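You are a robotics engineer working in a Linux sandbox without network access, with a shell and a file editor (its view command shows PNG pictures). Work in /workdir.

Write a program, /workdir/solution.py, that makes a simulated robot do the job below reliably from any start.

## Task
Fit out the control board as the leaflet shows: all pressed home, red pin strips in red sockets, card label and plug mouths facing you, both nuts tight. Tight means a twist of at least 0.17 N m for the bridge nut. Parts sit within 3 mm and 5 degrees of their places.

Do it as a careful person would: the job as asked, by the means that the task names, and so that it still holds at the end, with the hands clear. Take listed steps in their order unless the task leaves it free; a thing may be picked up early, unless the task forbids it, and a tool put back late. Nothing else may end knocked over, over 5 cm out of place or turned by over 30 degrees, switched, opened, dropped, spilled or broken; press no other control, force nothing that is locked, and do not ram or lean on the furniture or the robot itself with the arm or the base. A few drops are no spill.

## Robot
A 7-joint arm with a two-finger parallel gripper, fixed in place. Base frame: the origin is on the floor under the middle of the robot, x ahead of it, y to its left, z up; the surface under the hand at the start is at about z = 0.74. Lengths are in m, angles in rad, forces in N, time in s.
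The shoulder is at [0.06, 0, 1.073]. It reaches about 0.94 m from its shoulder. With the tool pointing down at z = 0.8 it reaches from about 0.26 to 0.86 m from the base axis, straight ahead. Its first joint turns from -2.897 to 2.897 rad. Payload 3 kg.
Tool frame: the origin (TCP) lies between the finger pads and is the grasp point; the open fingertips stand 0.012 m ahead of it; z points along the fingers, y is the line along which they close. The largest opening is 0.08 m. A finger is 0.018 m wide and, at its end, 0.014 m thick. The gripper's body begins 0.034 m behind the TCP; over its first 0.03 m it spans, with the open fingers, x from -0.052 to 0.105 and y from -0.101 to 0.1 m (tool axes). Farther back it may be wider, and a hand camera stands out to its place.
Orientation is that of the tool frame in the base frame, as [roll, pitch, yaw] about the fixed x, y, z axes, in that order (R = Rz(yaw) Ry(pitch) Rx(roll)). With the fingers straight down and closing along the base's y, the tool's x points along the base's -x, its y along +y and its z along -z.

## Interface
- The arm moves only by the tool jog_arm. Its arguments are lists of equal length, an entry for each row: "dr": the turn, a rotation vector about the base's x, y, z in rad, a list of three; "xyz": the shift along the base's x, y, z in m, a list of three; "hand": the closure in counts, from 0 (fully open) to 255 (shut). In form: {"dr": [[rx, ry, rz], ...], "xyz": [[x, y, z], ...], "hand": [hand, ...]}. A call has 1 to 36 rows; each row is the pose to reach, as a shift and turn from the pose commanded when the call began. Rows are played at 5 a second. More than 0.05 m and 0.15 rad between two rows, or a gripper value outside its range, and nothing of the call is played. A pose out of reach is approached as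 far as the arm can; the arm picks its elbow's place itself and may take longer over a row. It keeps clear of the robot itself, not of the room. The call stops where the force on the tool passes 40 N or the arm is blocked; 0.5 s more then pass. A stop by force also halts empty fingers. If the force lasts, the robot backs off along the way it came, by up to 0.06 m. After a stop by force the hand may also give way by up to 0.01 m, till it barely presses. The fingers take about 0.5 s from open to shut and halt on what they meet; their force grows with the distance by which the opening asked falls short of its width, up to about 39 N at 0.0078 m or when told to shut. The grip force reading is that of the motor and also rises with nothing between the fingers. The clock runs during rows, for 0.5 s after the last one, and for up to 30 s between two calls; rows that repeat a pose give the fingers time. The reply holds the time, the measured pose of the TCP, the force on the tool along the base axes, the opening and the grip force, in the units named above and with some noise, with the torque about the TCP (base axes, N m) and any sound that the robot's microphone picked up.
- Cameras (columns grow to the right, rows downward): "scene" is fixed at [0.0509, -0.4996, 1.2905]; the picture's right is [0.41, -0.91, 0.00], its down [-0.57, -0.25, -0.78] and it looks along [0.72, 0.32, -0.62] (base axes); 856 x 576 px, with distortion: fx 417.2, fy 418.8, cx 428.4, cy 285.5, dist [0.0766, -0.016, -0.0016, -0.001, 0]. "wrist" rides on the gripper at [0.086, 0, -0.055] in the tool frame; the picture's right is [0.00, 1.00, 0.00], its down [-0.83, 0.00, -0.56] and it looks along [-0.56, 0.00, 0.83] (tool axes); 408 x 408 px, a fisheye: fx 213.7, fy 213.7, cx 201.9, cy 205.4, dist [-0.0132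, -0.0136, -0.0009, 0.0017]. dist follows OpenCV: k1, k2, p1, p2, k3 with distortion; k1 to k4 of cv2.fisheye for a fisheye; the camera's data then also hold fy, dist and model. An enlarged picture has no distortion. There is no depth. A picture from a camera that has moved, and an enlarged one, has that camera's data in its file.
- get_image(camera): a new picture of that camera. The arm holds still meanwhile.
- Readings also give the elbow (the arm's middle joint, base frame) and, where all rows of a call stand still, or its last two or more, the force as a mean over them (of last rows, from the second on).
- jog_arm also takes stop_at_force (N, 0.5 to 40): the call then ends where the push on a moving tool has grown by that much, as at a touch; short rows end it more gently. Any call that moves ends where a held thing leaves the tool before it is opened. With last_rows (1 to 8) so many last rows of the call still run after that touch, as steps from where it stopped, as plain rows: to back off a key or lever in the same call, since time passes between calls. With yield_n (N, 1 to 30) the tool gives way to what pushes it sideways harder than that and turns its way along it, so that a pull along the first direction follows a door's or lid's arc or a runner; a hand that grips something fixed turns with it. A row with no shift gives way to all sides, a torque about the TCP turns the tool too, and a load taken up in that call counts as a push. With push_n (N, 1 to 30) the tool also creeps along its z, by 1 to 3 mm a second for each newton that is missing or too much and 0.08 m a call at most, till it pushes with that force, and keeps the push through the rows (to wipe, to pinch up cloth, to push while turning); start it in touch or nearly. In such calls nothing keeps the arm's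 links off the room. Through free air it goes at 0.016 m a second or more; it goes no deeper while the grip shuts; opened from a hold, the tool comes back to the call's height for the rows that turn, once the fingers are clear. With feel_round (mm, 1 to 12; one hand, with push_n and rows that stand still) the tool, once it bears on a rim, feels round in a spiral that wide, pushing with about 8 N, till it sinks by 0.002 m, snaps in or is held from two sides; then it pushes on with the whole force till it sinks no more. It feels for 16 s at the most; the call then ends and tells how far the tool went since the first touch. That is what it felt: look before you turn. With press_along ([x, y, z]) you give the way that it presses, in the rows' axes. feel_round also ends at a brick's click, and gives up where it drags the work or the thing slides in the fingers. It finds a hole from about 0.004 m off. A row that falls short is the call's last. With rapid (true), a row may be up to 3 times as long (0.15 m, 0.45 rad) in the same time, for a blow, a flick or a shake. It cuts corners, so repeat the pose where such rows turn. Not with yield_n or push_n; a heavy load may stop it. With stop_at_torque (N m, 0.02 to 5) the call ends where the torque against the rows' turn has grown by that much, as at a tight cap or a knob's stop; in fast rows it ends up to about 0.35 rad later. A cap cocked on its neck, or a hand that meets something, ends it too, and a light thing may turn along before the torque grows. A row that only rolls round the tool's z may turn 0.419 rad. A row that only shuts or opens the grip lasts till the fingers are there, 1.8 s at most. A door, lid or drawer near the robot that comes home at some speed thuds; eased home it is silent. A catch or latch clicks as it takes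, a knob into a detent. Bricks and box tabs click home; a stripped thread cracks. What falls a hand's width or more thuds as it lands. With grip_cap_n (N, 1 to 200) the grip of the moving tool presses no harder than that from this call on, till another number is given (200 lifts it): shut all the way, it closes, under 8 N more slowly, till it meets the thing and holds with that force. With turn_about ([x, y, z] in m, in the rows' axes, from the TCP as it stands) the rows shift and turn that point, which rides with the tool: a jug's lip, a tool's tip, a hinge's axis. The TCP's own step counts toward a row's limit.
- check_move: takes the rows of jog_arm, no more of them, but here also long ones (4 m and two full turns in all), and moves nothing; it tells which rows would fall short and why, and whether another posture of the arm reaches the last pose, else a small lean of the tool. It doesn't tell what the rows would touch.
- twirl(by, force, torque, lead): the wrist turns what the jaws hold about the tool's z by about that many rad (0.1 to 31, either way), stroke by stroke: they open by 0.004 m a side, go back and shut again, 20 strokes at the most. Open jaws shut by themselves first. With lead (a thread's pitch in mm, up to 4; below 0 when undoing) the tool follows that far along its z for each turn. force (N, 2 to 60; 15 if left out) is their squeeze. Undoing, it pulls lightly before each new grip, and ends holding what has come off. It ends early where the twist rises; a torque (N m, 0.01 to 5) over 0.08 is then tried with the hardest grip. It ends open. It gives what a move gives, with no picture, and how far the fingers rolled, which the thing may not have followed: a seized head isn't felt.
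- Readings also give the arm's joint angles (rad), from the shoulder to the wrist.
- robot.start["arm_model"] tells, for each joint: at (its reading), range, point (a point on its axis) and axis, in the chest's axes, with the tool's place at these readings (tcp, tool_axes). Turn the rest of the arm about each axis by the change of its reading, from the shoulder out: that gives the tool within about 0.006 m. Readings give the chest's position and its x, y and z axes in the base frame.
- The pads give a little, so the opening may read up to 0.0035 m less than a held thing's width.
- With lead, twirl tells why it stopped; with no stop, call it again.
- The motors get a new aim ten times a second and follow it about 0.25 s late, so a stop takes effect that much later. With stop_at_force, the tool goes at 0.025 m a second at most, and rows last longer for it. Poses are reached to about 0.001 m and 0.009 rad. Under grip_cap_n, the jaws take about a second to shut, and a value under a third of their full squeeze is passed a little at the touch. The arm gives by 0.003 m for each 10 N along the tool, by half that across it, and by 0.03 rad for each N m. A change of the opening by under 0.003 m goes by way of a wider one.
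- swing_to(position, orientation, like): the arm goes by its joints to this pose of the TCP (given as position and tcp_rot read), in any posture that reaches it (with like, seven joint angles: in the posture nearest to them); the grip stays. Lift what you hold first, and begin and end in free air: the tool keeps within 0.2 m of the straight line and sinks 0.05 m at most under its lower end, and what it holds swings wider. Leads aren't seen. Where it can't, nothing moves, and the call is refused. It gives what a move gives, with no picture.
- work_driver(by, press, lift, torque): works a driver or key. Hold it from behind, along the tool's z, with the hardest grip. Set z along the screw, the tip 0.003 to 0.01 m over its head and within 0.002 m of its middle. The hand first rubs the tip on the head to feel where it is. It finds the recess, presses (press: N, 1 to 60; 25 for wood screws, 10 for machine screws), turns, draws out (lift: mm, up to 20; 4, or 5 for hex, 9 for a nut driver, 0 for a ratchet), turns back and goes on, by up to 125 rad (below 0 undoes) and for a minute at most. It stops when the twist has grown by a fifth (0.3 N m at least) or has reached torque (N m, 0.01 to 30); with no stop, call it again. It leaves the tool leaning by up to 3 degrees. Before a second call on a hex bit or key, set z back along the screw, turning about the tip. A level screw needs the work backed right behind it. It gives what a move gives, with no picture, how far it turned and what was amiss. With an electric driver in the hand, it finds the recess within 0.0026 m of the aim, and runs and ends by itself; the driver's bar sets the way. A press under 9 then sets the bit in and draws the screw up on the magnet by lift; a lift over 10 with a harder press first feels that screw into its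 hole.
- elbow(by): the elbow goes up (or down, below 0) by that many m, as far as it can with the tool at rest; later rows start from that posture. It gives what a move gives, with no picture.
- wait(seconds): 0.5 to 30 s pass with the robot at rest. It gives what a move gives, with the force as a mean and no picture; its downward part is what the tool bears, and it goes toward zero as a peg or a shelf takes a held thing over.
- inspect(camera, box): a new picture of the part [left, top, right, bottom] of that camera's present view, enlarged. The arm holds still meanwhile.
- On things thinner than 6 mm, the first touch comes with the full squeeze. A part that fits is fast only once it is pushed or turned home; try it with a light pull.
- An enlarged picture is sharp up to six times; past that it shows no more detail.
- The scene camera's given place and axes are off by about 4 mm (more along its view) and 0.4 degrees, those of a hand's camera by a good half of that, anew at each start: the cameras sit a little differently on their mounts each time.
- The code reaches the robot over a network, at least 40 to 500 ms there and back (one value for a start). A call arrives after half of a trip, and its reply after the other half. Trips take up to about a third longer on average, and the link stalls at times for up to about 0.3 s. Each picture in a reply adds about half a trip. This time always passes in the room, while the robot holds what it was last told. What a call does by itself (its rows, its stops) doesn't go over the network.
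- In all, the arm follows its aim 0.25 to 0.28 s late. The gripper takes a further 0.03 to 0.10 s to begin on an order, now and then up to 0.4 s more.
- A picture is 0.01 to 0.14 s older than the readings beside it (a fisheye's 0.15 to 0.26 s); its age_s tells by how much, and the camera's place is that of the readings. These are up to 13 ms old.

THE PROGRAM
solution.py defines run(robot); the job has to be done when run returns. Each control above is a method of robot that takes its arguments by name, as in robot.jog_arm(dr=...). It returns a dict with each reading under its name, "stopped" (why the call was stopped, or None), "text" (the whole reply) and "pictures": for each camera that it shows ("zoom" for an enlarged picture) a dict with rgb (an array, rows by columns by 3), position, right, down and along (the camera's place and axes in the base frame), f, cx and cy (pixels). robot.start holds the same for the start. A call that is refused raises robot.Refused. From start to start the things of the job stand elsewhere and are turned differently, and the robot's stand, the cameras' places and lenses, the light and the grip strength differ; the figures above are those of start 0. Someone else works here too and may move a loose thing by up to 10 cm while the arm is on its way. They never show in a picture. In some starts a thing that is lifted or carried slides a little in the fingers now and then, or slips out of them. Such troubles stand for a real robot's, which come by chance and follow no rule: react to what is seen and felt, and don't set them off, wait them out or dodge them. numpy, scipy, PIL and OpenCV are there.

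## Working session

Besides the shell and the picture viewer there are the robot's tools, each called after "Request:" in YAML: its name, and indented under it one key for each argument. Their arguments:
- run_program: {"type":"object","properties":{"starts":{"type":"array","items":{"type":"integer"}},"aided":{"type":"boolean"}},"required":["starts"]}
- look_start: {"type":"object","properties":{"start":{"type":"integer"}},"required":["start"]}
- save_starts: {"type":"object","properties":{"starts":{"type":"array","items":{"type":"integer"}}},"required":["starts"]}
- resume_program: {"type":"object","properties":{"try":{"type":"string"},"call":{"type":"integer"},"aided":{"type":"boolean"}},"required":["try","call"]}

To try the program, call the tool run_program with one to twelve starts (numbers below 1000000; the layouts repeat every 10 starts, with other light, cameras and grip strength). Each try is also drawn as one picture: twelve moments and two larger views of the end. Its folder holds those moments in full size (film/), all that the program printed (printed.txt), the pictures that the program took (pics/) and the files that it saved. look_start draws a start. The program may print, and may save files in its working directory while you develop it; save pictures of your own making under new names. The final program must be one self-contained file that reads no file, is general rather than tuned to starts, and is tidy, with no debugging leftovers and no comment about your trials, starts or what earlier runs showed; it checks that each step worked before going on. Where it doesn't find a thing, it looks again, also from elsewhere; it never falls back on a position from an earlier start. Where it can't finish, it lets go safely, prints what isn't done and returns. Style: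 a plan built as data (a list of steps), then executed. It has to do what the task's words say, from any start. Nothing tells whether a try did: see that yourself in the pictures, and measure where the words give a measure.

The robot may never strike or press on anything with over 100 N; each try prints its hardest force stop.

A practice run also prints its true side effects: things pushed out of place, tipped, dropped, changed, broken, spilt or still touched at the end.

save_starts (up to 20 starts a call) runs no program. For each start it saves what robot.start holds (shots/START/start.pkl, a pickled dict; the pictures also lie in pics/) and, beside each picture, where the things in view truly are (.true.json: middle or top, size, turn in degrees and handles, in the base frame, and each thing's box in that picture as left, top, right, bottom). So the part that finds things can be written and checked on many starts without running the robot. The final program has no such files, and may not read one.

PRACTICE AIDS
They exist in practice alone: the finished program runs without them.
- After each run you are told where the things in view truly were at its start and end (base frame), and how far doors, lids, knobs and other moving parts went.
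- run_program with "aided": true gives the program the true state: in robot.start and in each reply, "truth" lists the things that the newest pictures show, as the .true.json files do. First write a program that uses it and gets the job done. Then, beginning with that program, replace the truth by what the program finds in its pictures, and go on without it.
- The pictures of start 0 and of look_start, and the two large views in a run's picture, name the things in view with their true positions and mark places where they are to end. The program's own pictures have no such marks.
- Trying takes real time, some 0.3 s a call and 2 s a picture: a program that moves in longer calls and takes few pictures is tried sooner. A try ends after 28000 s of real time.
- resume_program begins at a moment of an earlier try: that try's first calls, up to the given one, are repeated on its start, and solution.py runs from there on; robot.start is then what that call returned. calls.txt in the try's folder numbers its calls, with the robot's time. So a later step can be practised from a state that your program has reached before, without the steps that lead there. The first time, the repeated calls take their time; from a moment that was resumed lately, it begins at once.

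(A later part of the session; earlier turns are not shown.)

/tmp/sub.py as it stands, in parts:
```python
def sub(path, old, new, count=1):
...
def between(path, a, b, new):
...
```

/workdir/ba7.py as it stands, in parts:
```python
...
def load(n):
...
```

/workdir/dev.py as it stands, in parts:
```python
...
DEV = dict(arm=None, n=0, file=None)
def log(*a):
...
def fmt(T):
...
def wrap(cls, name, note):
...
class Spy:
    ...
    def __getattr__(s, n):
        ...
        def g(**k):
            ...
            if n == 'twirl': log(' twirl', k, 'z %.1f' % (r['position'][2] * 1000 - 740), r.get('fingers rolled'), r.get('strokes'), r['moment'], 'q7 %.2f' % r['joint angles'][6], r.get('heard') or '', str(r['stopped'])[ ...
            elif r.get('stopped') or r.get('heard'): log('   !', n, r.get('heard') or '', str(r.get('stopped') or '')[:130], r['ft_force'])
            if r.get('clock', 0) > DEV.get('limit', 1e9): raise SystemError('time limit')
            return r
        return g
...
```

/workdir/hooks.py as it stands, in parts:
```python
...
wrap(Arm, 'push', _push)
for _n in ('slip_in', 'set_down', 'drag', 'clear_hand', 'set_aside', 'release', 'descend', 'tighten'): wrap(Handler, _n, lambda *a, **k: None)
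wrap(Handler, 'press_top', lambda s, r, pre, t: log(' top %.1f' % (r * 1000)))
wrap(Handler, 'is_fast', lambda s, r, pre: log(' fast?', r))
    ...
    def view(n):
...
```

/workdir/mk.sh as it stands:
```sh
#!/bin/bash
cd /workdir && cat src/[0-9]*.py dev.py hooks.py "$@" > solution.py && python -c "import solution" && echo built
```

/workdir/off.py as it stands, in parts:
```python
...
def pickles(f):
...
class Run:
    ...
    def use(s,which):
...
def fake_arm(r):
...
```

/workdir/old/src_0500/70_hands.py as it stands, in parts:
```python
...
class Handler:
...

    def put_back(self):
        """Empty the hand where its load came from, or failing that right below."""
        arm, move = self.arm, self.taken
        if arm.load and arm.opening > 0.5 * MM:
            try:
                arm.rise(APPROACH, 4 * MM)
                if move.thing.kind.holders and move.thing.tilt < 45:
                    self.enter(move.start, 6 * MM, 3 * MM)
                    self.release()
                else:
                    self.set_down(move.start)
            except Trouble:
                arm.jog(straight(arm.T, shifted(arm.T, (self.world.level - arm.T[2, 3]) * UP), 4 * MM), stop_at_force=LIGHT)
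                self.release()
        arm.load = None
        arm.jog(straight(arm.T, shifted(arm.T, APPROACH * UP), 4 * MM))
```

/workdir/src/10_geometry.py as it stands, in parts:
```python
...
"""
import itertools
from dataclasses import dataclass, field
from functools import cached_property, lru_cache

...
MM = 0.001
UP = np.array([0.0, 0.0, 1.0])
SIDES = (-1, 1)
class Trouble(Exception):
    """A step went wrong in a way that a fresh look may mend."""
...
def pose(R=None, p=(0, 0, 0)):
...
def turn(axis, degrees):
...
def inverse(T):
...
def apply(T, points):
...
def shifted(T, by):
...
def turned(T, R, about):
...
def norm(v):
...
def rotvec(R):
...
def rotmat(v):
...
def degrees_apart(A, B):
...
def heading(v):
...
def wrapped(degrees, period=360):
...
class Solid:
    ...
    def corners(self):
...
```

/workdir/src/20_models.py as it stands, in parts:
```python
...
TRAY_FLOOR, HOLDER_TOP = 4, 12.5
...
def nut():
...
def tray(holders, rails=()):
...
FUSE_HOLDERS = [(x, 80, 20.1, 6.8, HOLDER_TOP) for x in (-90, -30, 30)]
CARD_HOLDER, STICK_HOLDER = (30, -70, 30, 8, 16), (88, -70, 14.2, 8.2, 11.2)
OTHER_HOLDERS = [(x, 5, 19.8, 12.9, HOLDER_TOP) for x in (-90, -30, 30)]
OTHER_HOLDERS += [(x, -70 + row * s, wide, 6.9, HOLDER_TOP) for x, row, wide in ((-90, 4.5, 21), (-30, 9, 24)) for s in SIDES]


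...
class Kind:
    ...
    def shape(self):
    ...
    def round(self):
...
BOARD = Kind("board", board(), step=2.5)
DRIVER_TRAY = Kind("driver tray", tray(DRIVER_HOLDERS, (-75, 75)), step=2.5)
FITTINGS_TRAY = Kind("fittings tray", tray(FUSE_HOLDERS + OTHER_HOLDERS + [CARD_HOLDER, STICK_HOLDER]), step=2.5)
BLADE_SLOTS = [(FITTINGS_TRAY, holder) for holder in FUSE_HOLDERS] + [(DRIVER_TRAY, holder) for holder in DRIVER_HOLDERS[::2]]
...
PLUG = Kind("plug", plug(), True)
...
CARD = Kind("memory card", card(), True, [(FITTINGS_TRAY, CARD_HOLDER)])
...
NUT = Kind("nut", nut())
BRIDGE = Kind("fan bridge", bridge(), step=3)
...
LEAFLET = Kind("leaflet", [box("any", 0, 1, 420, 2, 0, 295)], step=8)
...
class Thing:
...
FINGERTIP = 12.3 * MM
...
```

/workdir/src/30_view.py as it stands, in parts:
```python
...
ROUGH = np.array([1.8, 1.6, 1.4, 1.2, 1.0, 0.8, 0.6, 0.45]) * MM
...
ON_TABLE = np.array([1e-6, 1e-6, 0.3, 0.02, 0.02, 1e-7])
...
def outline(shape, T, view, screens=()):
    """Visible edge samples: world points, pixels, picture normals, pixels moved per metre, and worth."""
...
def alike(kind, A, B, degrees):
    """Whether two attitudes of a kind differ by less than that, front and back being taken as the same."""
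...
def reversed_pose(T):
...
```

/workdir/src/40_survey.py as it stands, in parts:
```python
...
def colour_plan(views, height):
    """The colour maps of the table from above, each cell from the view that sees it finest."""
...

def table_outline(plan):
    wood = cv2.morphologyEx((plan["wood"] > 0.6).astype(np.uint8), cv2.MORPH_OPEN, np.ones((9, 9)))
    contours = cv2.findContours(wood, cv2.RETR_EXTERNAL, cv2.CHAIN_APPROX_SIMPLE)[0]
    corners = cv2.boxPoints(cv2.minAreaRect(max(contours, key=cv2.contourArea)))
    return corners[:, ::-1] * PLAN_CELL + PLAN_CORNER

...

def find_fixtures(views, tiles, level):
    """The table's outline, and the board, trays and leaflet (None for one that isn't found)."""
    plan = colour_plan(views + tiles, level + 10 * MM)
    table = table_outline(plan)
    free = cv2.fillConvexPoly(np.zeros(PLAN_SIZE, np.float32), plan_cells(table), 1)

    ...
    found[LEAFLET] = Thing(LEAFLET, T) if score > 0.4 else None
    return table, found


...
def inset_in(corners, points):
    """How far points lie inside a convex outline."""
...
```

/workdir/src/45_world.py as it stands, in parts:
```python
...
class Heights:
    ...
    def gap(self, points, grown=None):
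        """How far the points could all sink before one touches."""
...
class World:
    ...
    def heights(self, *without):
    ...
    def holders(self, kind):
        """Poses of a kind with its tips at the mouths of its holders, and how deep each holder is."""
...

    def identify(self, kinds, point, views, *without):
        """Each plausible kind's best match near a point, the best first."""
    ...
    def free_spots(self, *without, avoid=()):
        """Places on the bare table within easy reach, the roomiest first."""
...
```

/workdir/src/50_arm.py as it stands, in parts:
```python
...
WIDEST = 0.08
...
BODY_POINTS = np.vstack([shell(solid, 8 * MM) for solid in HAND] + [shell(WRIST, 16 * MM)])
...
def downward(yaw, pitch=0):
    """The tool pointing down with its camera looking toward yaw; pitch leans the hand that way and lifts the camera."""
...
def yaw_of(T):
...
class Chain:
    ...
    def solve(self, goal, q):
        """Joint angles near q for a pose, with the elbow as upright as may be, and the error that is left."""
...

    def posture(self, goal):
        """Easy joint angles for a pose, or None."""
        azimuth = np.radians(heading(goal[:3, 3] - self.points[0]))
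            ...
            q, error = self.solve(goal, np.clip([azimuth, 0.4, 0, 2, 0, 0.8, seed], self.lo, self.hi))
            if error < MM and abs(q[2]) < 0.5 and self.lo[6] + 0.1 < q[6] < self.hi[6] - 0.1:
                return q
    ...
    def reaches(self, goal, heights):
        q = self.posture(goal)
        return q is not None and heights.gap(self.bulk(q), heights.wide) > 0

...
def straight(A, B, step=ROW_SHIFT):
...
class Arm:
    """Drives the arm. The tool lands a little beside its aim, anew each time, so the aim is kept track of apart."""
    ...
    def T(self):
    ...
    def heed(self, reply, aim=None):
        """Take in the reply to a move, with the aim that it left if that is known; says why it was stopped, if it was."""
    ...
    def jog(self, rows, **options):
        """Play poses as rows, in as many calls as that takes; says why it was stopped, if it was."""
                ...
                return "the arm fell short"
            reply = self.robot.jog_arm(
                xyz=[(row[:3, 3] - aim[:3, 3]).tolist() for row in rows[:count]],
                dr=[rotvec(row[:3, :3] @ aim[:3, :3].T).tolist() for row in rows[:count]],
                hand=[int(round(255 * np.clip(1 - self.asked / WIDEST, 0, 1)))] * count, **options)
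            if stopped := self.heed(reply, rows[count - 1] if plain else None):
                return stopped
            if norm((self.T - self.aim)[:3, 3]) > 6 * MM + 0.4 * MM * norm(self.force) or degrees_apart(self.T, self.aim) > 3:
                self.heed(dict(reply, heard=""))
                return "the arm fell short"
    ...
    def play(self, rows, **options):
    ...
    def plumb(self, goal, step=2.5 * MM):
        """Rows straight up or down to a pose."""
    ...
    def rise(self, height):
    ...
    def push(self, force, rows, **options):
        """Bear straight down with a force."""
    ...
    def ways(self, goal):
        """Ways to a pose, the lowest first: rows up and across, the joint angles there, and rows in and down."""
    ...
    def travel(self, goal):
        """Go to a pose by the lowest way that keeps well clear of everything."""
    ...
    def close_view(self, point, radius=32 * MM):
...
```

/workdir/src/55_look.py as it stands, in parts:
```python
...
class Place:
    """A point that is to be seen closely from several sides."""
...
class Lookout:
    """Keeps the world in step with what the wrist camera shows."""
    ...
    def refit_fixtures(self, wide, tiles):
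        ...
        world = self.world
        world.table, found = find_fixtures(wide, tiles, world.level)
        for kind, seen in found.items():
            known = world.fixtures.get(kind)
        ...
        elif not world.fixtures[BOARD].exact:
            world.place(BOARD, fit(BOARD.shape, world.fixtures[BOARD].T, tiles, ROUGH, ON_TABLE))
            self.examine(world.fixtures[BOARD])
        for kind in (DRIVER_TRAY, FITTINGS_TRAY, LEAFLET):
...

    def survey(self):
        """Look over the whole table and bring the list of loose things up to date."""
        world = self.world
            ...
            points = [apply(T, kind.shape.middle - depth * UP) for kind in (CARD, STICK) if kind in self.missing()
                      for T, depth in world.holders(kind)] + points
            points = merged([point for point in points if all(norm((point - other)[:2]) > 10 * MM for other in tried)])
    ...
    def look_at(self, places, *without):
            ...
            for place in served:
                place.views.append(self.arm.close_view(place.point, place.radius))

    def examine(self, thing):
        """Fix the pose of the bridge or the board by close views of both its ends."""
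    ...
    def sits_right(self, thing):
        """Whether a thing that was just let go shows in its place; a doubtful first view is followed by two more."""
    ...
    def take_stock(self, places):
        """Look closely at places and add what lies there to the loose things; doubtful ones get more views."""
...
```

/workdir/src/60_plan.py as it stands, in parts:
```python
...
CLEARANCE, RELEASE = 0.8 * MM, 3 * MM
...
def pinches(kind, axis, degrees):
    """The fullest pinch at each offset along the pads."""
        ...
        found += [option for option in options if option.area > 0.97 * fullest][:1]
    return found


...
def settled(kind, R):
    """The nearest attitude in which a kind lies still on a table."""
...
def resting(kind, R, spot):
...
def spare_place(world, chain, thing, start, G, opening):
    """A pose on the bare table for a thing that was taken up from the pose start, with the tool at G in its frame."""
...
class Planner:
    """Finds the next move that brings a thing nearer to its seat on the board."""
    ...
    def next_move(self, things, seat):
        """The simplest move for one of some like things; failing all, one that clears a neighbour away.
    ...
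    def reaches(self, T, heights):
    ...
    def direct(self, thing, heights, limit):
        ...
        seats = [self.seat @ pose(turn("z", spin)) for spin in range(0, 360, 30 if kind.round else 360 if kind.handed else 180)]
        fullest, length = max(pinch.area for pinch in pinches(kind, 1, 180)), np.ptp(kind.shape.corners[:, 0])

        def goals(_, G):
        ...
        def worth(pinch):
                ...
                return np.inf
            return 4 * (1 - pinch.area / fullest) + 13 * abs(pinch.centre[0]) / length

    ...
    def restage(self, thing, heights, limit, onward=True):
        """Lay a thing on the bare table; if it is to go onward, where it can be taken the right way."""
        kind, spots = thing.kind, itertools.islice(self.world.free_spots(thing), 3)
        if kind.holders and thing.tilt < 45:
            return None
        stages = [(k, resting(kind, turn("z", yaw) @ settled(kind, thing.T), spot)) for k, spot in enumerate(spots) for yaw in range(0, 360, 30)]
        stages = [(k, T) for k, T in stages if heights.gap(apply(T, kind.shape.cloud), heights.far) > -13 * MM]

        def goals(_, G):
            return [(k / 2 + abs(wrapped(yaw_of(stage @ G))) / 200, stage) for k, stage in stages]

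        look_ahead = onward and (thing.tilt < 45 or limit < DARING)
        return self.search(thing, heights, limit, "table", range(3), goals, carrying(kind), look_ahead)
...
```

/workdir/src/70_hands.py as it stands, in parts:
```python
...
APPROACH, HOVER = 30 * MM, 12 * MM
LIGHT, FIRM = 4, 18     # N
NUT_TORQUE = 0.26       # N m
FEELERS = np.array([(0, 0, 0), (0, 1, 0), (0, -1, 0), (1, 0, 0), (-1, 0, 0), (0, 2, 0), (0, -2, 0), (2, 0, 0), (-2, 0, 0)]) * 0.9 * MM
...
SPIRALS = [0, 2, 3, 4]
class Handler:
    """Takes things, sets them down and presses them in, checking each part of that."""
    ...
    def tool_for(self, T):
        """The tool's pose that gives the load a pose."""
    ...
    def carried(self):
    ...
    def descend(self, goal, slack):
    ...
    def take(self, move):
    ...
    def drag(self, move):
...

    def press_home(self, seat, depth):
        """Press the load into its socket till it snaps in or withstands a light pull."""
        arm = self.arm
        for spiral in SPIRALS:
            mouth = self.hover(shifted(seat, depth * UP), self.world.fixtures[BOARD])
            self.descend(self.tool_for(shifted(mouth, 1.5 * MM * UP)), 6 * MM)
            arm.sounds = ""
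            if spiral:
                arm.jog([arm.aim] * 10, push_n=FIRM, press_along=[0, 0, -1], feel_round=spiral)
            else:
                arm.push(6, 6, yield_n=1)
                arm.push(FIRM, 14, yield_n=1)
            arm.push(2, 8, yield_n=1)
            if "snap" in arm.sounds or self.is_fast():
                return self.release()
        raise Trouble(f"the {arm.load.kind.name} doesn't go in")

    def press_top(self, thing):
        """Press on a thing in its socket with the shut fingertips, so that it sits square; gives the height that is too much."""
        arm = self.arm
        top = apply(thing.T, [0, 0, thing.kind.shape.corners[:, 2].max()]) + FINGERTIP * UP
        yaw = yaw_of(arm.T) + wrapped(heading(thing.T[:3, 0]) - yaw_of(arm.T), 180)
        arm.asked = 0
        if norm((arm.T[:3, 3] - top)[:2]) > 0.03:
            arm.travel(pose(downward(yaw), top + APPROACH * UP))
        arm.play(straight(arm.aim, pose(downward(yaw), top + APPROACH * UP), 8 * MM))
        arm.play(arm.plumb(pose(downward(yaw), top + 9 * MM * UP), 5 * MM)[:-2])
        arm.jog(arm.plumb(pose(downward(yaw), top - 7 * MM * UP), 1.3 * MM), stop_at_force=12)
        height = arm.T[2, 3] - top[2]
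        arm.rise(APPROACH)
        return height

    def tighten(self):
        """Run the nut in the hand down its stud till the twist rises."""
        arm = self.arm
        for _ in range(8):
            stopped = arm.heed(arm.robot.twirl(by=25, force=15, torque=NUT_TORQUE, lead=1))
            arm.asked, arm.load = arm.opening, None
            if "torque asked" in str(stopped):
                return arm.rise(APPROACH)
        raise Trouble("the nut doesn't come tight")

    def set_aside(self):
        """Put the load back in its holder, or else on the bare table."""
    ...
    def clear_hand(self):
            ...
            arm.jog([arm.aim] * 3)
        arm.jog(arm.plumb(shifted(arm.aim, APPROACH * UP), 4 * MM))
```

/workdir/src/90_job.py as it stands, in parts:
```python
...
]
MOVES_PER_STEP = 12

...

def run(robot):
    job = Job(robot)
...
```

View /workdir/runs/029_start19/film.png

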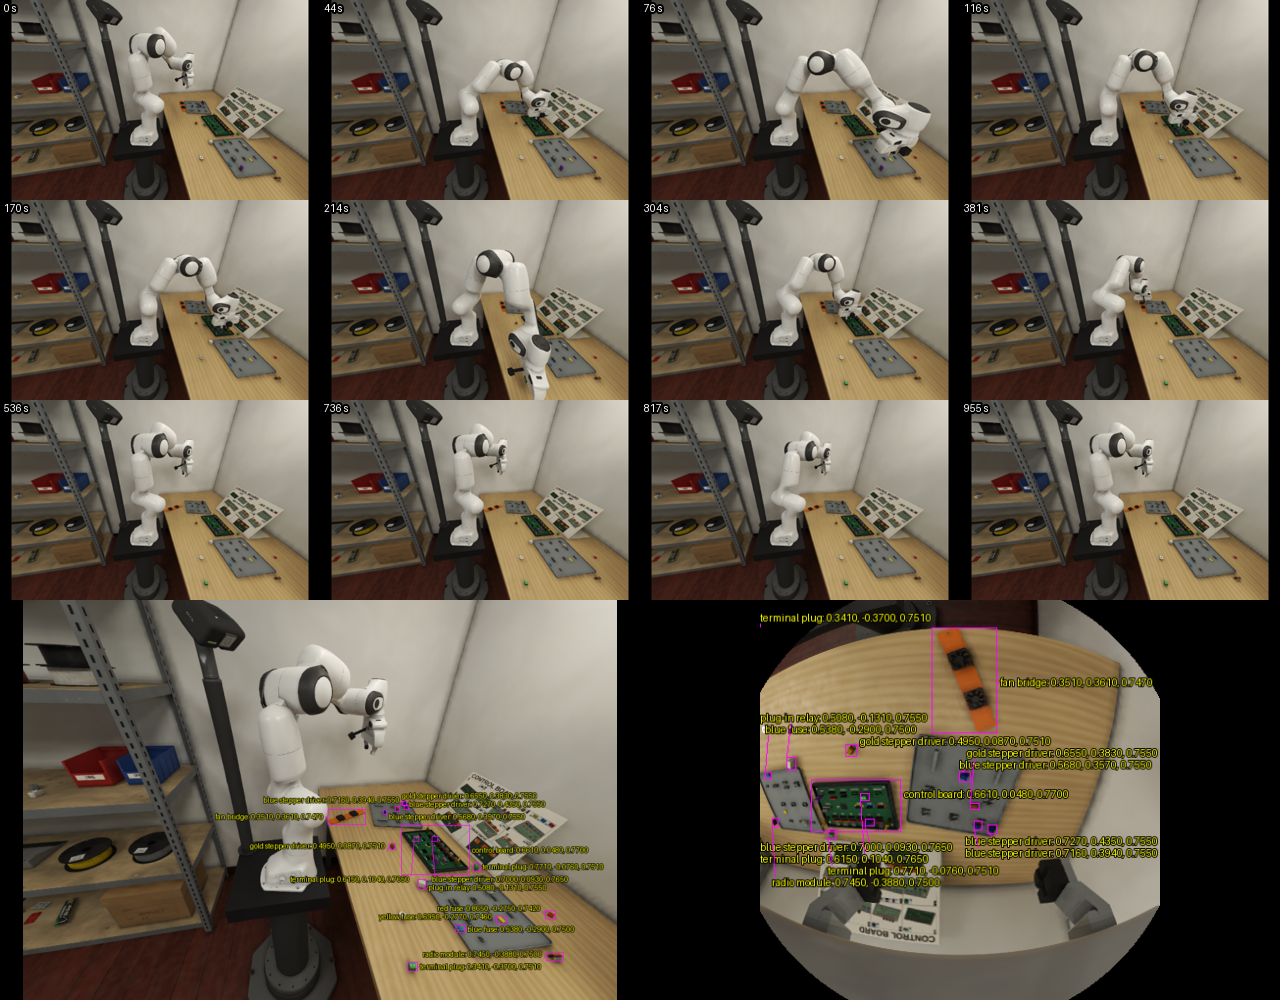

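```bash
cd /workdir
cat > /tmp/d1.py <<'EOF'
exec(open('/workdir/off.py').read())
r=Run('029_start19'); 
for k,w in enumerate(r.snaps): print(k,w['tag'],round(w['clock']),np.round(w['table']*1000).tolist())
a=fake_arm(r); a.aim=a.T; print(fmt(a.T), np.round(a.q,2))
W=r.world; H=W.heights(); pts=a.outline()
for off in [(0,0),(0.07,0.07),(0.03,-0.07)]:
  for x,y in ((.4,.46),(.4,0),(.4,-.46),(.62,-.46),(.62,0),(.62,.46)):
    stop=np.array(off)+(x,.9*y); g=pose(downward(0),(*(stop*min(.745/norm(stop),1)),W.level+.36))
    print(np.round(stop,2), [round(min(H.gap(apply(T,pts),H.wide) for T in w[3]),3) for w in a.ways(g)][:4])
EOF
python /tmp/d1.py
```

```text
0 move 0 [[234.0, -633.0], [234.0, 732.0], [1026.0, 732.0], [1026.0, -633.0]]
1 move 67 [[234.0, -633.0], [234.0, 732.0], [1026.0, 732.0], [1026.0, -633.0]]
2 move 124 [[234.0, -633.0], [234.0, 732.0], [1026.0, 732.0], [1026.0, -633.0]]
3 move 181 [[234.0, -633.0], [234.0, 732.0], [1026.0, 732.0], [1026.0, -633.0]]
4 move 236 [[234.0, -633.0], [234.0, 732.0], [1026.0, 732.0], [1026.0, -633.0]]
5 move 358 [[234.0, -633.0], [234.0, 732.0], [1026.0, 732.0], [1026.0, -633.0]]
6 survey 496 [[240.0, -111.0], [240.0, 729.0], [1020.0, 729.0], [1020.0, -111.0]]
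7 end 954 [[240.0, -111.0], [240.0, 729.0], [1020.0, 729.0], [1020.0, -111.0]]
(430.0 344.1 390.5|-179.9 0.2 -179.9) [ 0.58 -0.17  0.16  2.1   0.02  1.2   0.73]
[0.4  0.41] [np.float64(0.346), np.float64(0.346), np.float64(0.346), np.float64(0.346)]
[0.4 0. ] []
[ 0.4  -0.41] []
[ 0.62 -0.41] []
[0.62 0.  ] []
[0.62 0.41] [np.float64(0.325), np.float64(0.332), np.float64(0.332), np.float64(0.325)]
[0.47 0.48] [np.float64(0.346), np.float64(0.346), np.float64(0.346), np.float64(0.346)]
[0.47 0.07] [np.float64(0.346), np.float64(0.346), np.float64(0.346), np.float64(0.346)]
[ 0.47 -0.34] []
[ 0.69 -0.34] []
[0.69 0.07] [np.float64(0.319), np.float64(0.325), np.float64(0.31), np.float64(0.319)]
[0.69 0.48] [np.float64(0.325), np.float64(0.32), np.float64(0.32), np.float64(0.325)]
[0.43 0.34] [np.float64(0.346), np.float64(0.346), np.float64(0.346), np.float64(0.346)]
[ 0.43 -0.07] []
[ 0.43 -0.48] []
[ 0.65 -0.48] []
[ 0.65 -0.07] []
[0.65 0.34] [np.float64(0.32), np.float64(0.32), np.float64(0.32), np.float64(0.32)]
```

```bash
cd /workdir && cat > /tmp/d2.py <<'EOF'
exec(open('/workdir/off.py').read())
r=Run('029_start1'); 
k=[k for k,w in enumerate(r.snaps) if abs(w['clock']-189.2)<1][0]; W=r.use(k)
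c=pickles(r.dir+'/calls.pkl'); d=[d for d in c if d.get('clock',0)<=215.2 and 'position' in d][-1]
a=fake_arm(r); a.reading=d; a.aim=a.T; a.asked=0; print(fmt(a.T), np.round(a.q,2))
seat=W.fixtures[BOARD].T@pose(p=np.array([-90,-46,12.9])*MM)
m=Planner(W,r.chain).next_move([t for t in W.loose if t.kind is PLUG],seat)
W.loose.remove(m.thing); a.load=Thing(PLUG,inverse(m.pinch.G))
g=shifted(m.goal,0.02*UP)@m.pinch.G; print(fmt(g), np.round(r.chain.posture(g),2))
H=W.heights(); pts=a.outline()
for w in a.ways(g):
    gaps=[H.gap(apply(T,pts),H.wide) for T in w[3]]; i=np.argmin(gaps); print(len(gaps), i, round(gaps[i],3), fmt(w[3][i]))
print(W.table, fmt(W.fixtures[LEAFLET].T))
EOF
python /tmp/d2.py
```

```text
(478.1 -8.2 51.1|179.9 0.1 -76.6) [-0.02  0.28 -0.    2.64  0.01  0.22 -1.83]
   0.0   4.8 p0 MOVE socket plug (478.4 -7.8 -0.4|-0.0 -0.0 103.1) -> [603. 152.] [y y103 p-0>y-92 p0 a231 w13.1 o23.1 c0.3]
(602.9 152.3 54.0|-180.0 -0.0 88.2) [0.27 0.52 0.   2.15 0.   0.47 1.88]
31 26 0.126 (589.5 135.1 170.0|-180.0 -0.0 109.1)
31 26 0.126 (589.5 135.1 170.0|-180.0 -0.0 109.1)
33 19 0.125 (487.9 75.2 170.0|180.0 -0.1 157.9)
31 26 0.176 (589.5 135.1 220.0|-180.0 -0.0 109.1)
31 26 0.176 (589.5 135.1 220.0|-180.0 -0.0 109.1)
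33 19 0.175 (487.9 75.2 220.0|180.0 -0.1 157.9)
31 26 0.246 (589.5 135.1 290.0|-180.0 -0.0 109.1)
31 26 0.246 (589.5 135.1 290.0|-180.0 -0.0 109.1)
33 19 0.245 (487.9 75.2 290.0|180.0 -0.1 157.9)
31 26 0.316 (589.5 135.1 360.0|-180.0 -0.0 109.1)
31 26 0.316 (589.5 135.1 360.0|-180.0 -0.0 109.1)
33 19 0.315 (487.9 75.2 360.0|180.0 -0.1 157.9)
[[ 1.01999983 -0.633     ]
 [ 0.234      -0.633     ]
 [ 0.234       0.72599987]
 [ 1.01999983  0.72599987]] (803.3 -31.6 7.0|-28.7 0.0 -90.2)
```

```bash
cd /workdir && grep -n "^ 2[01][0-9]\.\|^ 19[0-9]\." runs/029_start1/log.txt | cut -c1-200; cat >> /tmp/d2.py <<'EOF'
for d in c:
    if 189<d.get('clock',0)<235 and 'position' in d: print(d['clock'], d['call'][0], np.round(np.array(d['position'])*1000), np.round(np.degrees(d['tcp_rot'])), d['joint angles'])
rng=np.random.default_rng(0); bad=0
for i in range(60):
    g2=shifted(turned(g,rotmat(rng.normal(0,.003,3)),g[:3,3]),rng.normal(0,.0005,3))
    n=len(list(a.ways(g2))); bad+=n==0
    if n<12: print(n,end=' ')
print('bad',bad)
EOF
python /tmp/d2.py | tail -16
```

```text
37: 199.1  12.7 p50 swing [-0.03 -0.01  0.04  0.    0.01  0.   -0.01]
38: 201.7  12.9 p51  over s140 e0.98 c0.92 l137 dinf [-0.25  0.14  0.27] TRUE terminal plug d[-0.3 -0.5 -0.3] dyaw -0 tilt 0/0 z[ 0. 23.]
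39: 215.1  12.9 p51  took 12.3 [-0.99  0.   -0.01]
40: 215.1  13.2 p51 TROUBLE in travel no clear way for the arm
41: 218.2  13.2 p51  fast? False
195.7 jog_arm [478.  -9. 910.] [180.   0. -77.] [-0.375, -0.096, 0.363, 2.66, 0.073, 0.578, -1.874]
197.5 swing_to [479.  -8. 910.] [-180.    0.  -77.] [-0.052, -0.093, 0.035, 2.663, 0.007, 0.569, -1.822]
199.1 jog_arm [478.  -8. 912.] [-180.    0.  -77.] [-0.052, -0.099, 0.035, 2.662, 0.009, 0.576, -1.824]
201.7 jog_arm [479.  -8. 790.] [180.   0. -77.] [-0.051, 0.279, 0.026, 2.641, -0.026, 0.223, -1.805]
204.2 jog_arm [479.  -8. 791.] [180.   0. -77.] [-0.051, 0.279, 0.026, 2.641, -0.026, 0.223, -1.805]
208.0 jog_arm [478.  -9. 761.] [180.   0. -77.] [-0.049, 0.379, 0.019, 2.618, -0.037, 0.148, -1.798]
209.8 jog_arm [478.  -9. 761.] [180.   0. -77.] [-0.049, 0.379, 0.019, 2.618, -0.037, 0.148, -1.798]
212.7 jog_arm [478.  -9. 772.] [180.   0. -77.] [-0.052, 0.339, 0.023, 2.628, -0.037, 0.175, -1.798]
215.1 jog_arm [478.  -8. 791.] [180.   0. -77.] [-0.017, 0.276, -0.002, 2.644, 0.009, 0.223, -1.831]
218.2 jog_arm [478.  -8. 800.] [180.   0. -77.] [-0.017, 0.246, -0.002, 2.649, 0.007, 0.248, -1.829]
221.2 jog_arm [477.  -8. 830.] [180.   0. -77.] [-0.021, 0.145, 0.002, 2.667, 0.003, 0.332, -1.827]
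226.3 jog_arm [398. 300. 910.] [-180.   -0. -180.] [0.192, -0.003, 0.534, 2.55, 0.002, 0.597, 0.721]
228.3 swing_to [400. 300. 910.] [-180.   -0.  180.] [0.192, -0.002, 0.532, 2.548, 0.002, 0.597, 0.726]
229.9 jog_arm [398. 300. 913.] [ 180.    0. -180.] [0.194, -0.014, 0.534, 2.555, 0.007, 0.593, 0.717]
232.5 jog_arm [398. 299. 790.] [-180.    0. -180.] [0.316, 0.36, 0.335, 2.524, -0.412, 0.298, 1.025]
0 0 3 5 0 0 0 0 0 0 0 0 4 0 0 0 0 0 7 0 0 0 0 0 5 8 bad 20
```

```bash
cd /workdir && cat >> /tmp/d2.py <<'EOF'
rng=np.random.default_rng(0)
for i in range(12):
    g2=shifted(turned(g,rotmat(rng.normal(0,.003,3)),g[:3,3]),rng.normal(0,.0005,3)); b=shifted(g2,0.12*UP); ch=r.chain
    az=np.radians(heading(b[:3,3]-ch.points[0])); mid=(ch.lo[6]+ch.hi[6])/2; roll=mid+wrapped(az-np.radians(yaw_of(b))-mid,2*np.pi)
    q,e=ch.solve(b,np.clip([az,.4,0,2,0,.8,roll],ch.lo,ch.hi)); print(round(roll,2),np.round(q,2),round(e*1000,2), ch.posture(b) is None, round(H.gap(apply(b,BODY_POINTS),H.far),3))
print(ch.lo,ch.hi)
EOF
python /tmp/d2.py | tail -13
```

```text
1.87 [0.27 0.26 0.   2.16 0.   0.72 1.87] 0.01 False 0.136
1.88 [0.27 0.26 0.   2.16 0.01 0.72 1.87] 0.01 False 0.136
1.88 [ 0.28  0.26 -0.    2.16 -0.01  0.72  1.89] 0.01 True 0.136
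1.88 [0.27 0.26 0.   2.16 0.   0.72 1.87] 0.01 False 0.136
1.88 [0.27 0.26 0.   2.17 0.   0.71 1.88] 0.01 False 0.136
1.88 [ 0.27  0.26 -0.    2.16 -0.    0.72  1.88] 0.01 True 0.136
1.87 [ 0.27  0.26 -0.    2.16 -0.    0.72  1.88] 0.01 False 0.137
1.88 [0.27 0.26 0.   2.16 0.01 0.72 1.87] 0.01 False 0.137
1.88 [0.27 0.26 0.   2.16 0.01 0.72 1.87] 0.01 False 0.136
1.87 [ 0.27  0.26 -0.    2.16 -0.    0.72  1.88] 0.01 True 0.135
1.87 [ 0.27  0.26 -0.    2.17 -0.    0.71  1.87] 0.01 False 0.136
1.88 [0.27 0.26 0.   2.17 0.01 0.72 1.87] 0.01 False 0.136
[-2.76234 -1.62788 -2.76234  0.65    -2.76234 -0.47596 -3.54774] [2.76234 1.62788 2.76234 2.93687 2.76234 3.02414 1.97694]
```

```bash
cd /workdir && cp -r src old/src_0650 && cat > /tmp/e2.py <<'EOF'
import sys; sys.path.insert(0,'/tmp')
from sub import *
# --- joint margins
sub('src/50_arm.py', '''    def posture(self, goal):
        """Easy joint angles for a pose, or None."""''', '''    def posture(self, goal, margin=0.0):
        """Easy joint angles for a pose, or None; the margin keeps the wrist's roll and the elbow's swivel off their limits."""''')
sub('src/50_arm.py', "if error < MM and abs(q[2]) < 0.5 and self.lo[6] + 0.1 < q[6] < self.hi[6] - 0.1:", "if error < MM and abs(q[2]) < 0.65 - margin and self.lo[6] + margin <= q[6] <= self.hi[6] - margin:")
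sub('src/50_arm.py', "        q = self.posture(goal)\n        return q is not None and", "        q = self.posture(goal, margin=0.14)\n        return q is not None and")
# --- table outline
sub('src/40_survey.py', '''def table_outline(plan):
    wood = cv2.morphologyEx((plan["wood"] > 0.6).astype(np.uint8), cv2.MORPH_OPEN, np.ones((9, 9)))
''', '''def table_outline(plan):
    wood = cv2.morphologyEx((plan["wood"] > 0.6).astype(np.uint8), cv2.MORPH_OPEN, np.ones((9, 9)))
    wood = cv2.morphologyEx(wood, cv2.MORPH_CLOSE, np.ones((21, 21)))
''')
sub('src/40_survey.py', '''def find_fixtures(views, tiles, level):
    """The table's outline, and the board, trays and leaflet (None for one that isn't found)."""
    plan = colour_plan(views + tiles, level + 10 * MM)
    table = table_outline(plan)
''', '''def find_fixtures(plan, table, views, tiles, level):
    """The board, the trays and the leaflet; None for one that isn't found."""
''')
sub('src/40_survey.py', "    return table, found\n", "    return found\n")
sub('src/55_look.py', '''        world.table, found = find_fixtures(wide, tiles, world.level)
        for kind, seen in found.items():''', '''        plan = colour_plan(wide + tiles, world.level + 10 * MM)
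        if not self.calibrated:
            world.table = table_outline(plan)
        for kind, seen in find_fixtures(plan, world.table, wide, tiles, world.level).items():''')
sub('src/55_look.py', '''    def survey(self):
        """Look over the whole table and bring the list of loose things up to date."""''', '''    def survey(self, hints=()):
        """Look over the whole table, closely at the hinted points, and bring the list of loose things up to date."""''')
sub('src/55_look.py', '''                      for T, depth in world.holders(kind)] + points''', '''                      for T, depth in world.holders(kind)] + [*hints, *points]''')
sub('src/55_look.py', '''            world.place(BOARD, fit(BOARD.shape, world.fixtures[BOARD].T, tiles, ROUGH, ON_TABLE))
''', '''            world.place(BOARD, fit(BOARD.shape, world.fixtures[BOARD].T, tiles, ROUGH, ON_TABLE))
''')
# --- planner
sub('src/60_plan.py', '''        fullest, length = max(pinch.area for pinch in pinches(kind, 1, 180)), np.ptp(kind.shape.corners[:, 0])
''', '''        length = np.ptp(kind.shape.corners[:, 0])
        fullest = min(pinches(kind, 1, 180), key=lambda pinch: abs(pinch.G[0, 3])).area
''')
sub('src/60_plan.py', "return 4 * (1 - pinch.area / fullest) + 13", "return 4 * max(1 - pinch.area / fullest, 0) + 13")
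sub('src/60_plan.py', '''        kind, spots = thing.kind, itertools.islice(self.world.free_spots(thing), 3)
        if kind.holders and thing.tilt < 45:
            return None
        stages = [(k, resting(kind, turn("z", yaw) @ settled(kind, thing.T), spot)) for k, spot in enumerate(spots) for yaw in range(0, 360, 30)]
        stages = [(k, T) for k, T in stages if heights.gap(apply(T, kind.shape.cloud), heights.far) > -13 * MM]
''', '''        kind, spots = thing.kind, itertools.islice(self.world.free_spots(thing), 3)
        if kind.holders and thing.tilt < 45:
            return None
        if kind is CARD:
            spots = self.world.perches()
        stages = [(k, resting(kind, turn("z", yaw) @ settled(kind, thing.T), spot))
                  for k, spot in enumerate(spots) for yaw in range(0, 360, 30)]
        stages = [(k, T) for k, T in stages if heights.gap(apply(T, kind.shape.cloud), heights.far) > -13 * MM
                  and inset_in(self.world.table, apply(T, kind.shape.corners)).min() > 0.06]
''')
sub('src/60_plan.py', '''        """Lay a thing on the bare table; if it is to go onward, where it can be taken the right way."""''',
 '''        """Lay a thing on the bare table, the thin card on a perch; if it is to go onward, where it can be taken the right way."""''')
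sub('src/45_world.py', '''    def identify(self''', '''    def perches(self):
        """The tops of the plugs' holders, where a flat thing lies with its edges free."""
        return [apply(self.fixtures[FITTINGS_TRAY].T, np.array([x, y, top]) * MM) for x, y, _, _, top in PLUG_HOLDERS]

    def identify(self''')
sub('src/20_models.py', '''OTHER_HOLDERS = [(x, 5, 19.8, 12.9, HOLDER_TOP) for x in (-90, -30, 30)]
OTHER_HOLDERS += [(x, -70 + row * s, wide, 6.9, HOLDER_TOP) for x, row, wide in ((-90, 4.5, 21), (-30, 9, 24)) for s in SIDES]
''', '''PLUG_HOLDERS = [(x, 5, 19.8, 12.9, HOLDER_TOP) for x in (-90, -30, 30)]
OTHER_HOLDERS = [(x, -70 + row * s, wide, 6.9, HOLDER_TOP) for x, row, wide in ((-90, 4.5, 21), (-30, 9, 24)) for s in SIDES]
''')
sub('src/20_models.py', "tray(FUSE_HOLDERS + OTHER_HOLDERS +", "tray(FUSE_HOLDERS + PLUG_HOLDERS + OTHER_HOLDERS +")
# --- hands
between('src/70_hands.py', "    def press_home(self", "    def set_aside(self", '''    def press_home(self, seat, depth):
        """Press the load into its socket, and let go once it has snapped in or sticks in the right place."""
        arm = self.arm
        for spiral in SPIRALS:
            mouth = self.hover(shifted(seat, depth * UP), self.world.fixtures[BOARD])
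            arm.sounds = ""
            self.descend(self.tool_for(shifted(mouth, 1.5 * MM * UP)), 6 * MM)
            if spiral:
                arm.jog([arm.aim] * 10, push_n=FIRM, press_along=[0, 0, -1], feel_round=spiral)
            else:
                arm.push(6, 6, yield_n=1)
                arm.push(FIRM, 14, yield_n=1)
            arm.push(2, 8, yield_n=1)
            if "snap" in arm.sounds or norm((self.carried().T - mouth)[:2, 3]) < 1.8 * MM and self.is_fast():
                return self.release()
            arm.rise(HOVER)
        raise Trouble(f"the {arm.load.kind.name} doesn't go in")

    def come_down_on(self, point, yaw, opening):
        """Bring the empty hand straight above a point, with a yaw or its reverse; gives its pose at the point."""
        arm, heights = self.arm, self.world.heights()
        tools = sorted((pose(downward(yaw + flip), point) for flip in (0, 180)), key=lambda T: degrees_apart(T, arm.T))
        above = shifted(tools[0], APPROACH * UP)
        arm.asked = opening
        if norm((above - arm.T)[:2, 3]) < 0.03 and degrees_apart(above, arm.T) < 26:
            arm.play(straight(arm.aim, above, 8 * MM))
            return tools[0]
        tool = next((T for T in tools if heights.gap(apply(T, BODY_POINTS), heights.wide) > 0 and arm.chain.reaches(T, heights)), tools[0])
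        arm.travel(shifted(tool, APPROACH * UP))
        return tool

    def press_top(self, thing):
        """Press on a thing in its socket with the shut fingertips, so that it sits square; says whether it is home."""
        arm = self.arm
        top = apply(thing.T, [0, 0, thing.kind.shape.corners[:, 2].max()]) + FINGERTIP * UP
        tool = self.come_down_on(top, heading(thing.T[:3, 0]), 0)
        arm.play(arm.plumb(shifted(tool, 10 * MM * UP), 5 * MM)[:-2])
        if arm.jog(arm.plumb(shifted(tool, -4 * MM * UP), 1.3 * MM), stop_at_force=LIGHT):
            arm.push(6, 4, yield_n=1)
            arm.push(FIRM, 10, yield_n=1)
            arm.push(2, 6, yield_n=1)
        excess = arm.T[2, 3] - top[2]
        arm.rise(APPROACH)
        return abs(excess) < 1.8 * MM

    def tighten(self, nut):
        """Run a nut that sits on its stud down to its seat, till the twist rises."""
        arm, grip = self.arm, apply(nut.T, [0, 0, 16.5 * MM])
        if not arm.load:
            self.descend(self.come_down_on(grip, heading(grip), 36 * MM), 2.5 * MM)
        for _ in range(7):
            stopped = arm.heed(arm.robot.twirl(by=25, force=15, torque=NUT_TORQUE, lead=1))
            arm.asked, arm.load = arm.opening, None
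            if "torque asked" in str(stopped):
                return arm.rise(APPROACH)
            if arm.opening < 25 * MM or norm((arm.T[:3, 3] - grip)[:2]) > 8 * MM:
                break
            self.descend(pose(downward(yaw_of(arm.T)), (*arm.T[:2, 3], grip[2])), 2.5 * MM)
        raise Trouble("it doesn't come tight")

''')
between('src/70_hands.py', "    def set_aside(self", "        arm.jog(arm.plumb(shifted(arm.aim, APPROACH * UP), 4 * MM))", '''    def put_back(self):
        """Stand the load in the holder that it came from."""
        self.slip_in(self.taken.start, 6 * MM, 3 * MM)
        self.release()

    def set_aside(self):
        move = self.taken
        place = spare_place(self.world, self.arm.chain, move.thing, move.start, inverse(self.arm.load.T), move.opening)
        self.set_down(move.start if place is None else place)

    def lower(self):
        """Let go of the load where it first touches something below."""
        arm = self.arm
        arm.jog(arm.plumb(shifted(arm.aim, (self.world.level - arm.T[2, 3]) * UP)), stop_at_force=LIGHT)
        self.release()

    def clear_hand(self):
        """Leave the load in the safest place that can be had, and lift the hand clear."""
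        arm = self.arm
        arm.jog([arm.aim] * 3)
        if arm.load and arm.opening > 0.5 * MM and not self.is_fast():
            held = arm.load.kind.holders and self.taken.thing.tilt < 45
            for way in [self.put_back] * bool(held) + [self.set_aside, self.lower]:
                with suppress(Trouble):
                    if arm.load and arm.opening > 0.5 * MM:
                        arm.rise(HOVER)
                        way()
        if arm.load:
            arm.asked, arm.load = min(self.taken.pinch.width + 2 * RELEASE, WIDEST), None
            arm.jog([arm.aim] * 3)
''')
sub('src/70_hands.py', "NUT_TORQUE = 0.26 ", "NUT_TORQUE = 0.25 ")
sub('src/10_geometry.py', "import itertools\n", "import itertools\nfrom contextlib import suppress\n")
between('src/90_job.py', "MOVES_PER_STEP = 12", "def run(robot):", '''MOVES_PER_STEP = 16


def sits_at(thing, seat):
    """Whether a loose thing stands in or on its socket, the right way round."""
    square = degrees_apart(thing.T, seat) < 12 if thing.kind.handed else alike(thing.kind, thing.T, seat, 12)
    return square and norm((thing.T - seat)[:2, 3]) < 2 * MM and thing.T[2, 3] - seat[2, 3] < 7 * MM


class Job:
    def __init__(self, robot):
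        self.world = World()
        self.arm = Arm(robot, self.world)
        self.lookout, self.handler = Lookout(self.arm), Handler(self.arm)
        self.planner = Planner(self.world, self.arm.chain)
        self.stale = True       # whether the table needs looking over
        self.begun = False      # whether the part of the present step may have been left in its socket

    def seat(self, step):
        return self.world.fixtures[BOARD].T @ pose(p=np.array([step.x, step.y, step.home]) * MM)

    def carry_out(self, step):
        """Work at a step till it is done; says whether it is."""
        self.begun = False
        for _ in range(MOVES_PER_STEP):
            try:
                if self.advance(step):
                    return True
            except Trouble as trouble:
                print(f"{step.kind.name}: {trouble}")
                self.stale = True
                self.handler.clear_hand()
        return False

    def candidates(self, step):
        """The loose things that will do for a step, with their poses and the board's made sure of."""
        world = self.world
        if self.stale or not any(thing.kind is step.kind for thing in world.loose):
            self.lookout.survey([apply(self.seat(step), step.kind.shape.middle)] if self.begun else [])
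            self.stale = False
        things = [thing for thing in world.loose if thing.kind is step.kind]
        if not things:
            raise Trouble("not in sight")
        for thing in [world.fixtures[BOARD], *things]:
            if not thing.exact:
                self.lookout.examine(thing)
        return things

    def advance(self, step):
        """Make one move toward a step's end; says whether that is reached."""
        things, seat = self.candidates(step), self.seat(step)
        seated = [thing for thing in things if sits_at(thing, seat)]
        if seated and (self.begun or step.kind is NUT):
            self.begun = False
            self.world.loose.remove(seated[0])
            self.finish(Thing(step.kind, pose(settled(step.kind, seated[0].T), seat[:3, 3]), True))
            return True
        move = self.planner.next_move(things, seat)
        if move is None:
            raise Trouble("no way to take hold of it")
        if move.way != "socket":
            self.rearrange(move)
            return False
        self.handler.take(move)
        self.begun = True
        self.insert(move.goal, (step.mouth - step.home) * MM)
        self.finish(Thing(step.kind, move.goal, True))
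        return True

    def rearrange(self, move):
        """Bring a thing to where it can be taken better, and see how it has come to lie."""
        handler, kind = self.handler, move.thing.kind
        if move.way == "drag":
            handler.drag(move)
        elif move.way == "holder":
            depth = self.world.holders(kind)[0][1]
            handler.take(move)
            handler.slip_in(move.goal, depth, depth / 2)
            handler.release()
        else:
            handler.take(move)
            handler.set_down(move.goal)
        if kind is BRIDGE:
            self.world.loose.append(Thing(kind, pose(settled(kind, move.goal), move.goal[:3, 3])))
        else:
            self.lookout.take_stock([Place(apply(move.goal, kind.shape.middle))])

    def insert(self, seat, depth):
        handler, board = self.handler, self.world.fixtures[BOARD]
        if self.arm.load.kind is NUT:
            handler.slip_in(seat, depth, 3 * MM, board)
        elif self.arm.load.kind is BRIDGE:
            handler.slip_in(seat, depth, depth - 3 * MM, board)
            handler.release()
        else:
            handler.press_home(seat, depth)

    def finish(self, thing):
        """Make fast a thing that sits in its place, and see that it is so."""
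        self.world.fitted.append(thing)
        try:
            if not self.made_fast(thing):
                raise Trouble("it doesn't sit right")
        except Trouble:
            self.world.fitted.remove(thing)
            raise

    def made_fast(self, thing):
        handler, lookout = self.handler, self.lookout
        if thing.kind is NUT:
            self.world.fixtures[BOARD].exact = False
            handler.tighten(thing)
            lookout.examine(self.world.fixtures[BOARD])
        if thing.kind in (NUT, BRIDGE):
            return lookout.sits_right(thing)
        for _ in range(3):
            home = handler.press_top(thing)
            if home and lookout.sits_right(thing):
                return True
        return home and "snap" in self.arm.sounds


''')
EOF
python /tmp/e2.py; free -m; cat /tmp/sub.py; cat /tmp/p1.py
```

```text
               total        used        free      shared  buff/cache   available
Mem:            3984         342        3505          13         372        3642
Swap:              0           0           0
def sub(path, old, new, count=1):
    path='/workdir/'+path
    s=open(path).read(); assert old in s, (path, old); open(path,'w').write(s.replace(old,new,count))
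def between(path, a, b, new):
    path='/workdir/'+path
    s=open(path).read(); i=s.index(a); j=s.index(b,i) if b else len(s); open(path,'w').write(s[:i]+new+s[j:])
exec(open('/workdir/off.py').read())
def show(m): 
    W0=m.start@m.pinch.G; W1=m.goal@m.pinch.G; p=lambda W:np.degrees(np.arcsin(W[2,0]))
    if m.way=='drag': return 'drag%s'%np.round((m.goal-m.start)[:2,3]*1000)
    sk=degrees_apart(m.start,m.thing.T); sd=norm(apply(m.start,m.thing.kind.shape.middle)-m.thing.middle)*1000
    return '%s[%s p%.0f>%.0f a%.0f c%.1f%s]'%(m.way[:3],'xyz'[np.abs(m.pinch.G[:3,1]).argmax()],p(W0),p(W1),m.pinch.area,m.cost,' skew%.0f side%.0f'%(sk,sd) if sd>1 or(sk>10 and not m.thing.kind.round) else '')
for s in map(int,sys.argv[1:]):
    r=Run('02[01]_start%d'%s); W=r.world; P=Planner(W,r.chain); t0=time.process_time(); out=[]
    for st in PLAN:
        S=W.fixtures[BOARD].T@pose(p=np.array([st.x,st.y,st.home])*MM); line=[]; t1=time.process_time()
        for it in range(5):
            things=[t for t in W.loose if t.kind is st.kind]
            m=things and P.next_move(things,S)
            if not m:
                line.append('NONE '+' '.join(fmt(t.T) for t in things))
                if things: W.loose.remove(things[0])
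                break
            k=m.thing.kind; W.loose.remove(m.thing)
            if m.way!='socket' or m.cost>2.5: line.append(('' if k is st.kind else k.name)+show(m))
            if m.way=='socket': W.fitted.append(Thing(k,m.goal,True)); break
            T=m.goal; R=settled(k,T); W.loose.append(Thing(k,T if m.way=='drag' else pose(R,T[:3,3]) if m.way=='holder' else resting(k,R,np.r_[apply(T,k.shape.middle)[:2],W.level]),True))
        if line: out.append(st.kind.name[:6]+':'+' '.join(line)+' %.0fs'%(time.process_time()-t1))
    print(s,'%.0fs'%(time.process_time()-t0),*[o for o in out if len(o)>45 or 'NONE' in o or 'skew' in o],sep='\n   ',flush=True)
```

```bash
cd /workdir && cat > /tmp/e3.py <<'EOF'
import sys; sys.path.insert(0,'/tmp')
from sub import *
sub('src/55_look.py', '''        place.views.append(self.arm.close_view(place.point, place.radius))
        for place.wanted''', '''        if norm(self.arm.T[:3, 3] - place.point) < 0.08:
            place.views.append(self.arm.close_view(place.point, place.radius))
        for place.wanted''')
sub('src/90_job.py', '''        self.begun = False      # whether the part of the present step may have been left in its socket
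''', '''        self.hints = []         # points where the part of the present step may have been left
        self.begun = False      # whether it has been brought to its socket and not yet been made fast
''')
sub('src/90_job.py', '''        self.begun = False
        for _ in range(MOVES''', '''        self.hints, self.begun = [], False
        for _ in range(MOVES''')
sub('src/90_job.py', "self.lookout.survey([apply(self.seat(step), step.kind.shape.middle)] if self.begun else [])", "self.lookout.survey(self.hints)")
sub('src/90_job.py', '''            self.finish(Thing(step.kind, pose(settled(step.kind, seated[0].T), seat[:3, 3]), True))
''', '''            self.finish(Thing(step.kind, min(seat, reversed_pose(seat), key=lambda T: degrees_apart(T, seated[0].T)), True))
''')
sub('src/90_job.py', '''        self.begun = True
''', '''        self.hints, self.begun = [apply(seat, step.kind.shape.middle)], True
''')
sub('src/50_arm.py', '''            reply = self.robot.jog_arm(
                xyz=[(row[:3, 3] - aim[:3, 3]).tolist() for row in rows[:count]],
                dr=[rotvec(row[:3, :3] @ aim[:3, :3].T).tolist() for row in rows[:count]],
                hand=[int(round(255 * np.clip(1 - self.asked / WIDEST, 0, 1)))] * count, **options)
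''', '''            try:
                reply = self.robot.jog_arm(
                    xyz=[(row[:3, 3] - aim[:3, 3]).tolist() for row in rows[:count]],
                    dr=[rotvec(row[:3, :3] @ aim[:3, :3].T).tolist() for row in rows[:count]],
                    hand=[int(round(255 * np.clip(1 - self.asked / WIDEST, 0, 1)))] * count, **options)
            except self.robot.Refused as refusal:
                return f"refused: {refusal}"
''')
sub('hooks.py', "wrap(Handler, 'press_top', lambda s, r, pre, t: log(' top %.1f' % (r * 1000)))", "wrap(Handler, 'press_top', lambda s, r, pre, t: log(' top', r))")
sub('hooks.py', "'set_aside', 'release',", "'set_aside', 'put_back', 'lower', 'press_home', 'release',")
sub('dev.py', "            if r.get('clock', 0) > DEV.get('limit', 1e9): raise SystemError('time limit')\n", "            if r.get('clock', 0) > DEV.get('limit', 1e9): raise SystemError('time limit')\n")
sub('dev.py', "elif r.get('stopped') or r.get('heard'): log(", "elif (r.get('stopped') or r.get('heard')) and not (DEV.get('quiet') and 'as much as was asked' in str(r.get('stopped'))): log(")
EOF
python /tmp/e3.py
cat >> hooks.py <<'EOF'
_advance = Job.advance
class Skip(Exception): pass
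def advance(self, step):
    if DEV.get('step') is not step: DEV['step'], DEV['t0'] = step, self.arm.reading['clock']; log('=== STEP', PLAN.index(step), step.kind.name)
    if self.arm.reading['clock'] - DEV['t0'] > DEV.get('step_limit', 1e9): log('SKIPPED'); print('SKIPPED', step.kind.name); return True
    return _advance(self, step)
Job.advance = advance
_top = Handler.press_top
def press_top(self, t):
    DEV['quiet'] = True
    try: return _top(self, t)
    finally: DEV['quiet'] = False
Handler.press_top = press_top
EOF
echo "DEV['limit'] = 3700; DEV['step_limit'] = 800" > t_a.py; ./mk.sh t_a.py && python /tmp/undef.py
(timeout 550 python /tmp/p1.py 5 6 7 | grep -v MOVE > /tmp/pa.txt &) ; cat > /tmp/d3.py <<'EOF'
exec(open('/workdir/off.py').read())
for s in range(10):
    r=Run('02[01]_start%d'%s); W=r.world
    vs=[r.view(n) for n in range(1,len(r.raw)+1)][:24]
    print(s, np.round(np.sort(W.table*1000,0)[[0,3]]).ravel(), np.round(np.sort(table_outline(colour_plan(vs,W.level+.01))*1000,0)[[0,3]]).ravel(), fmt(W.fixtures[BOARD].T))
EOF
python /tmp/d3.py; sleep 100; cat /tmp/pa.txt
```

```text
built
0 [ 237. -690. 1026.  678.] [ 237. -687. 1026.  678.] (655.6 12.2 0.1|-0.0 0.0 -86.2)
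1 [ 234. -633. 1020.  726.] [ 234. -636. 1023.  726.] (645.9 60.9 0.0|0.0 0.0 -91.8)
2 [ 240. -585. 1026.  777.] [ 237. -585. 1023.  774.] (647.4 102.3 -0.1|0.0 0.0 -94.7)
3 [ 237. -684. 1020.  675.] [ 237. -684. 1026.  678.] (669.0 -3.1 0.2|0.0 0.0 -86.2)
4 [ 234. -636. 1029.  729.] [ 237. -633. 1023.  729.] (683.8 50.5 0.1|-0.0 -0.0 -89.9)
5 [ 231. -636. 1026.  729.] [ 234. -633. 1023.  726.] (661.5 53.0 -0.1|-0.0 -0.0 88.0)
6 [ 234. -689. 1026.  678.] [ 237. -684. 1023.  681.] (518.9 -32.8 -0.0|0.0 -0.0 3.7)
7 [ 240. -678. 1023.  681.] [ 237. -684. 1026.  678.] (579.1 9.4 0.1|-0.0 0.0 -166.0)
8 [ 237. -585. 1029.  777.] [ 237. -585. 1026.  774.] (634.2 93.8 0.1|0.0 0.0 -85.6)
9 [ 231. -635. 1023.  726.] [ 234. -636. 1026.  726.] (660.3 47.5 0.2|-0.0 -0.0 -90.5)
```

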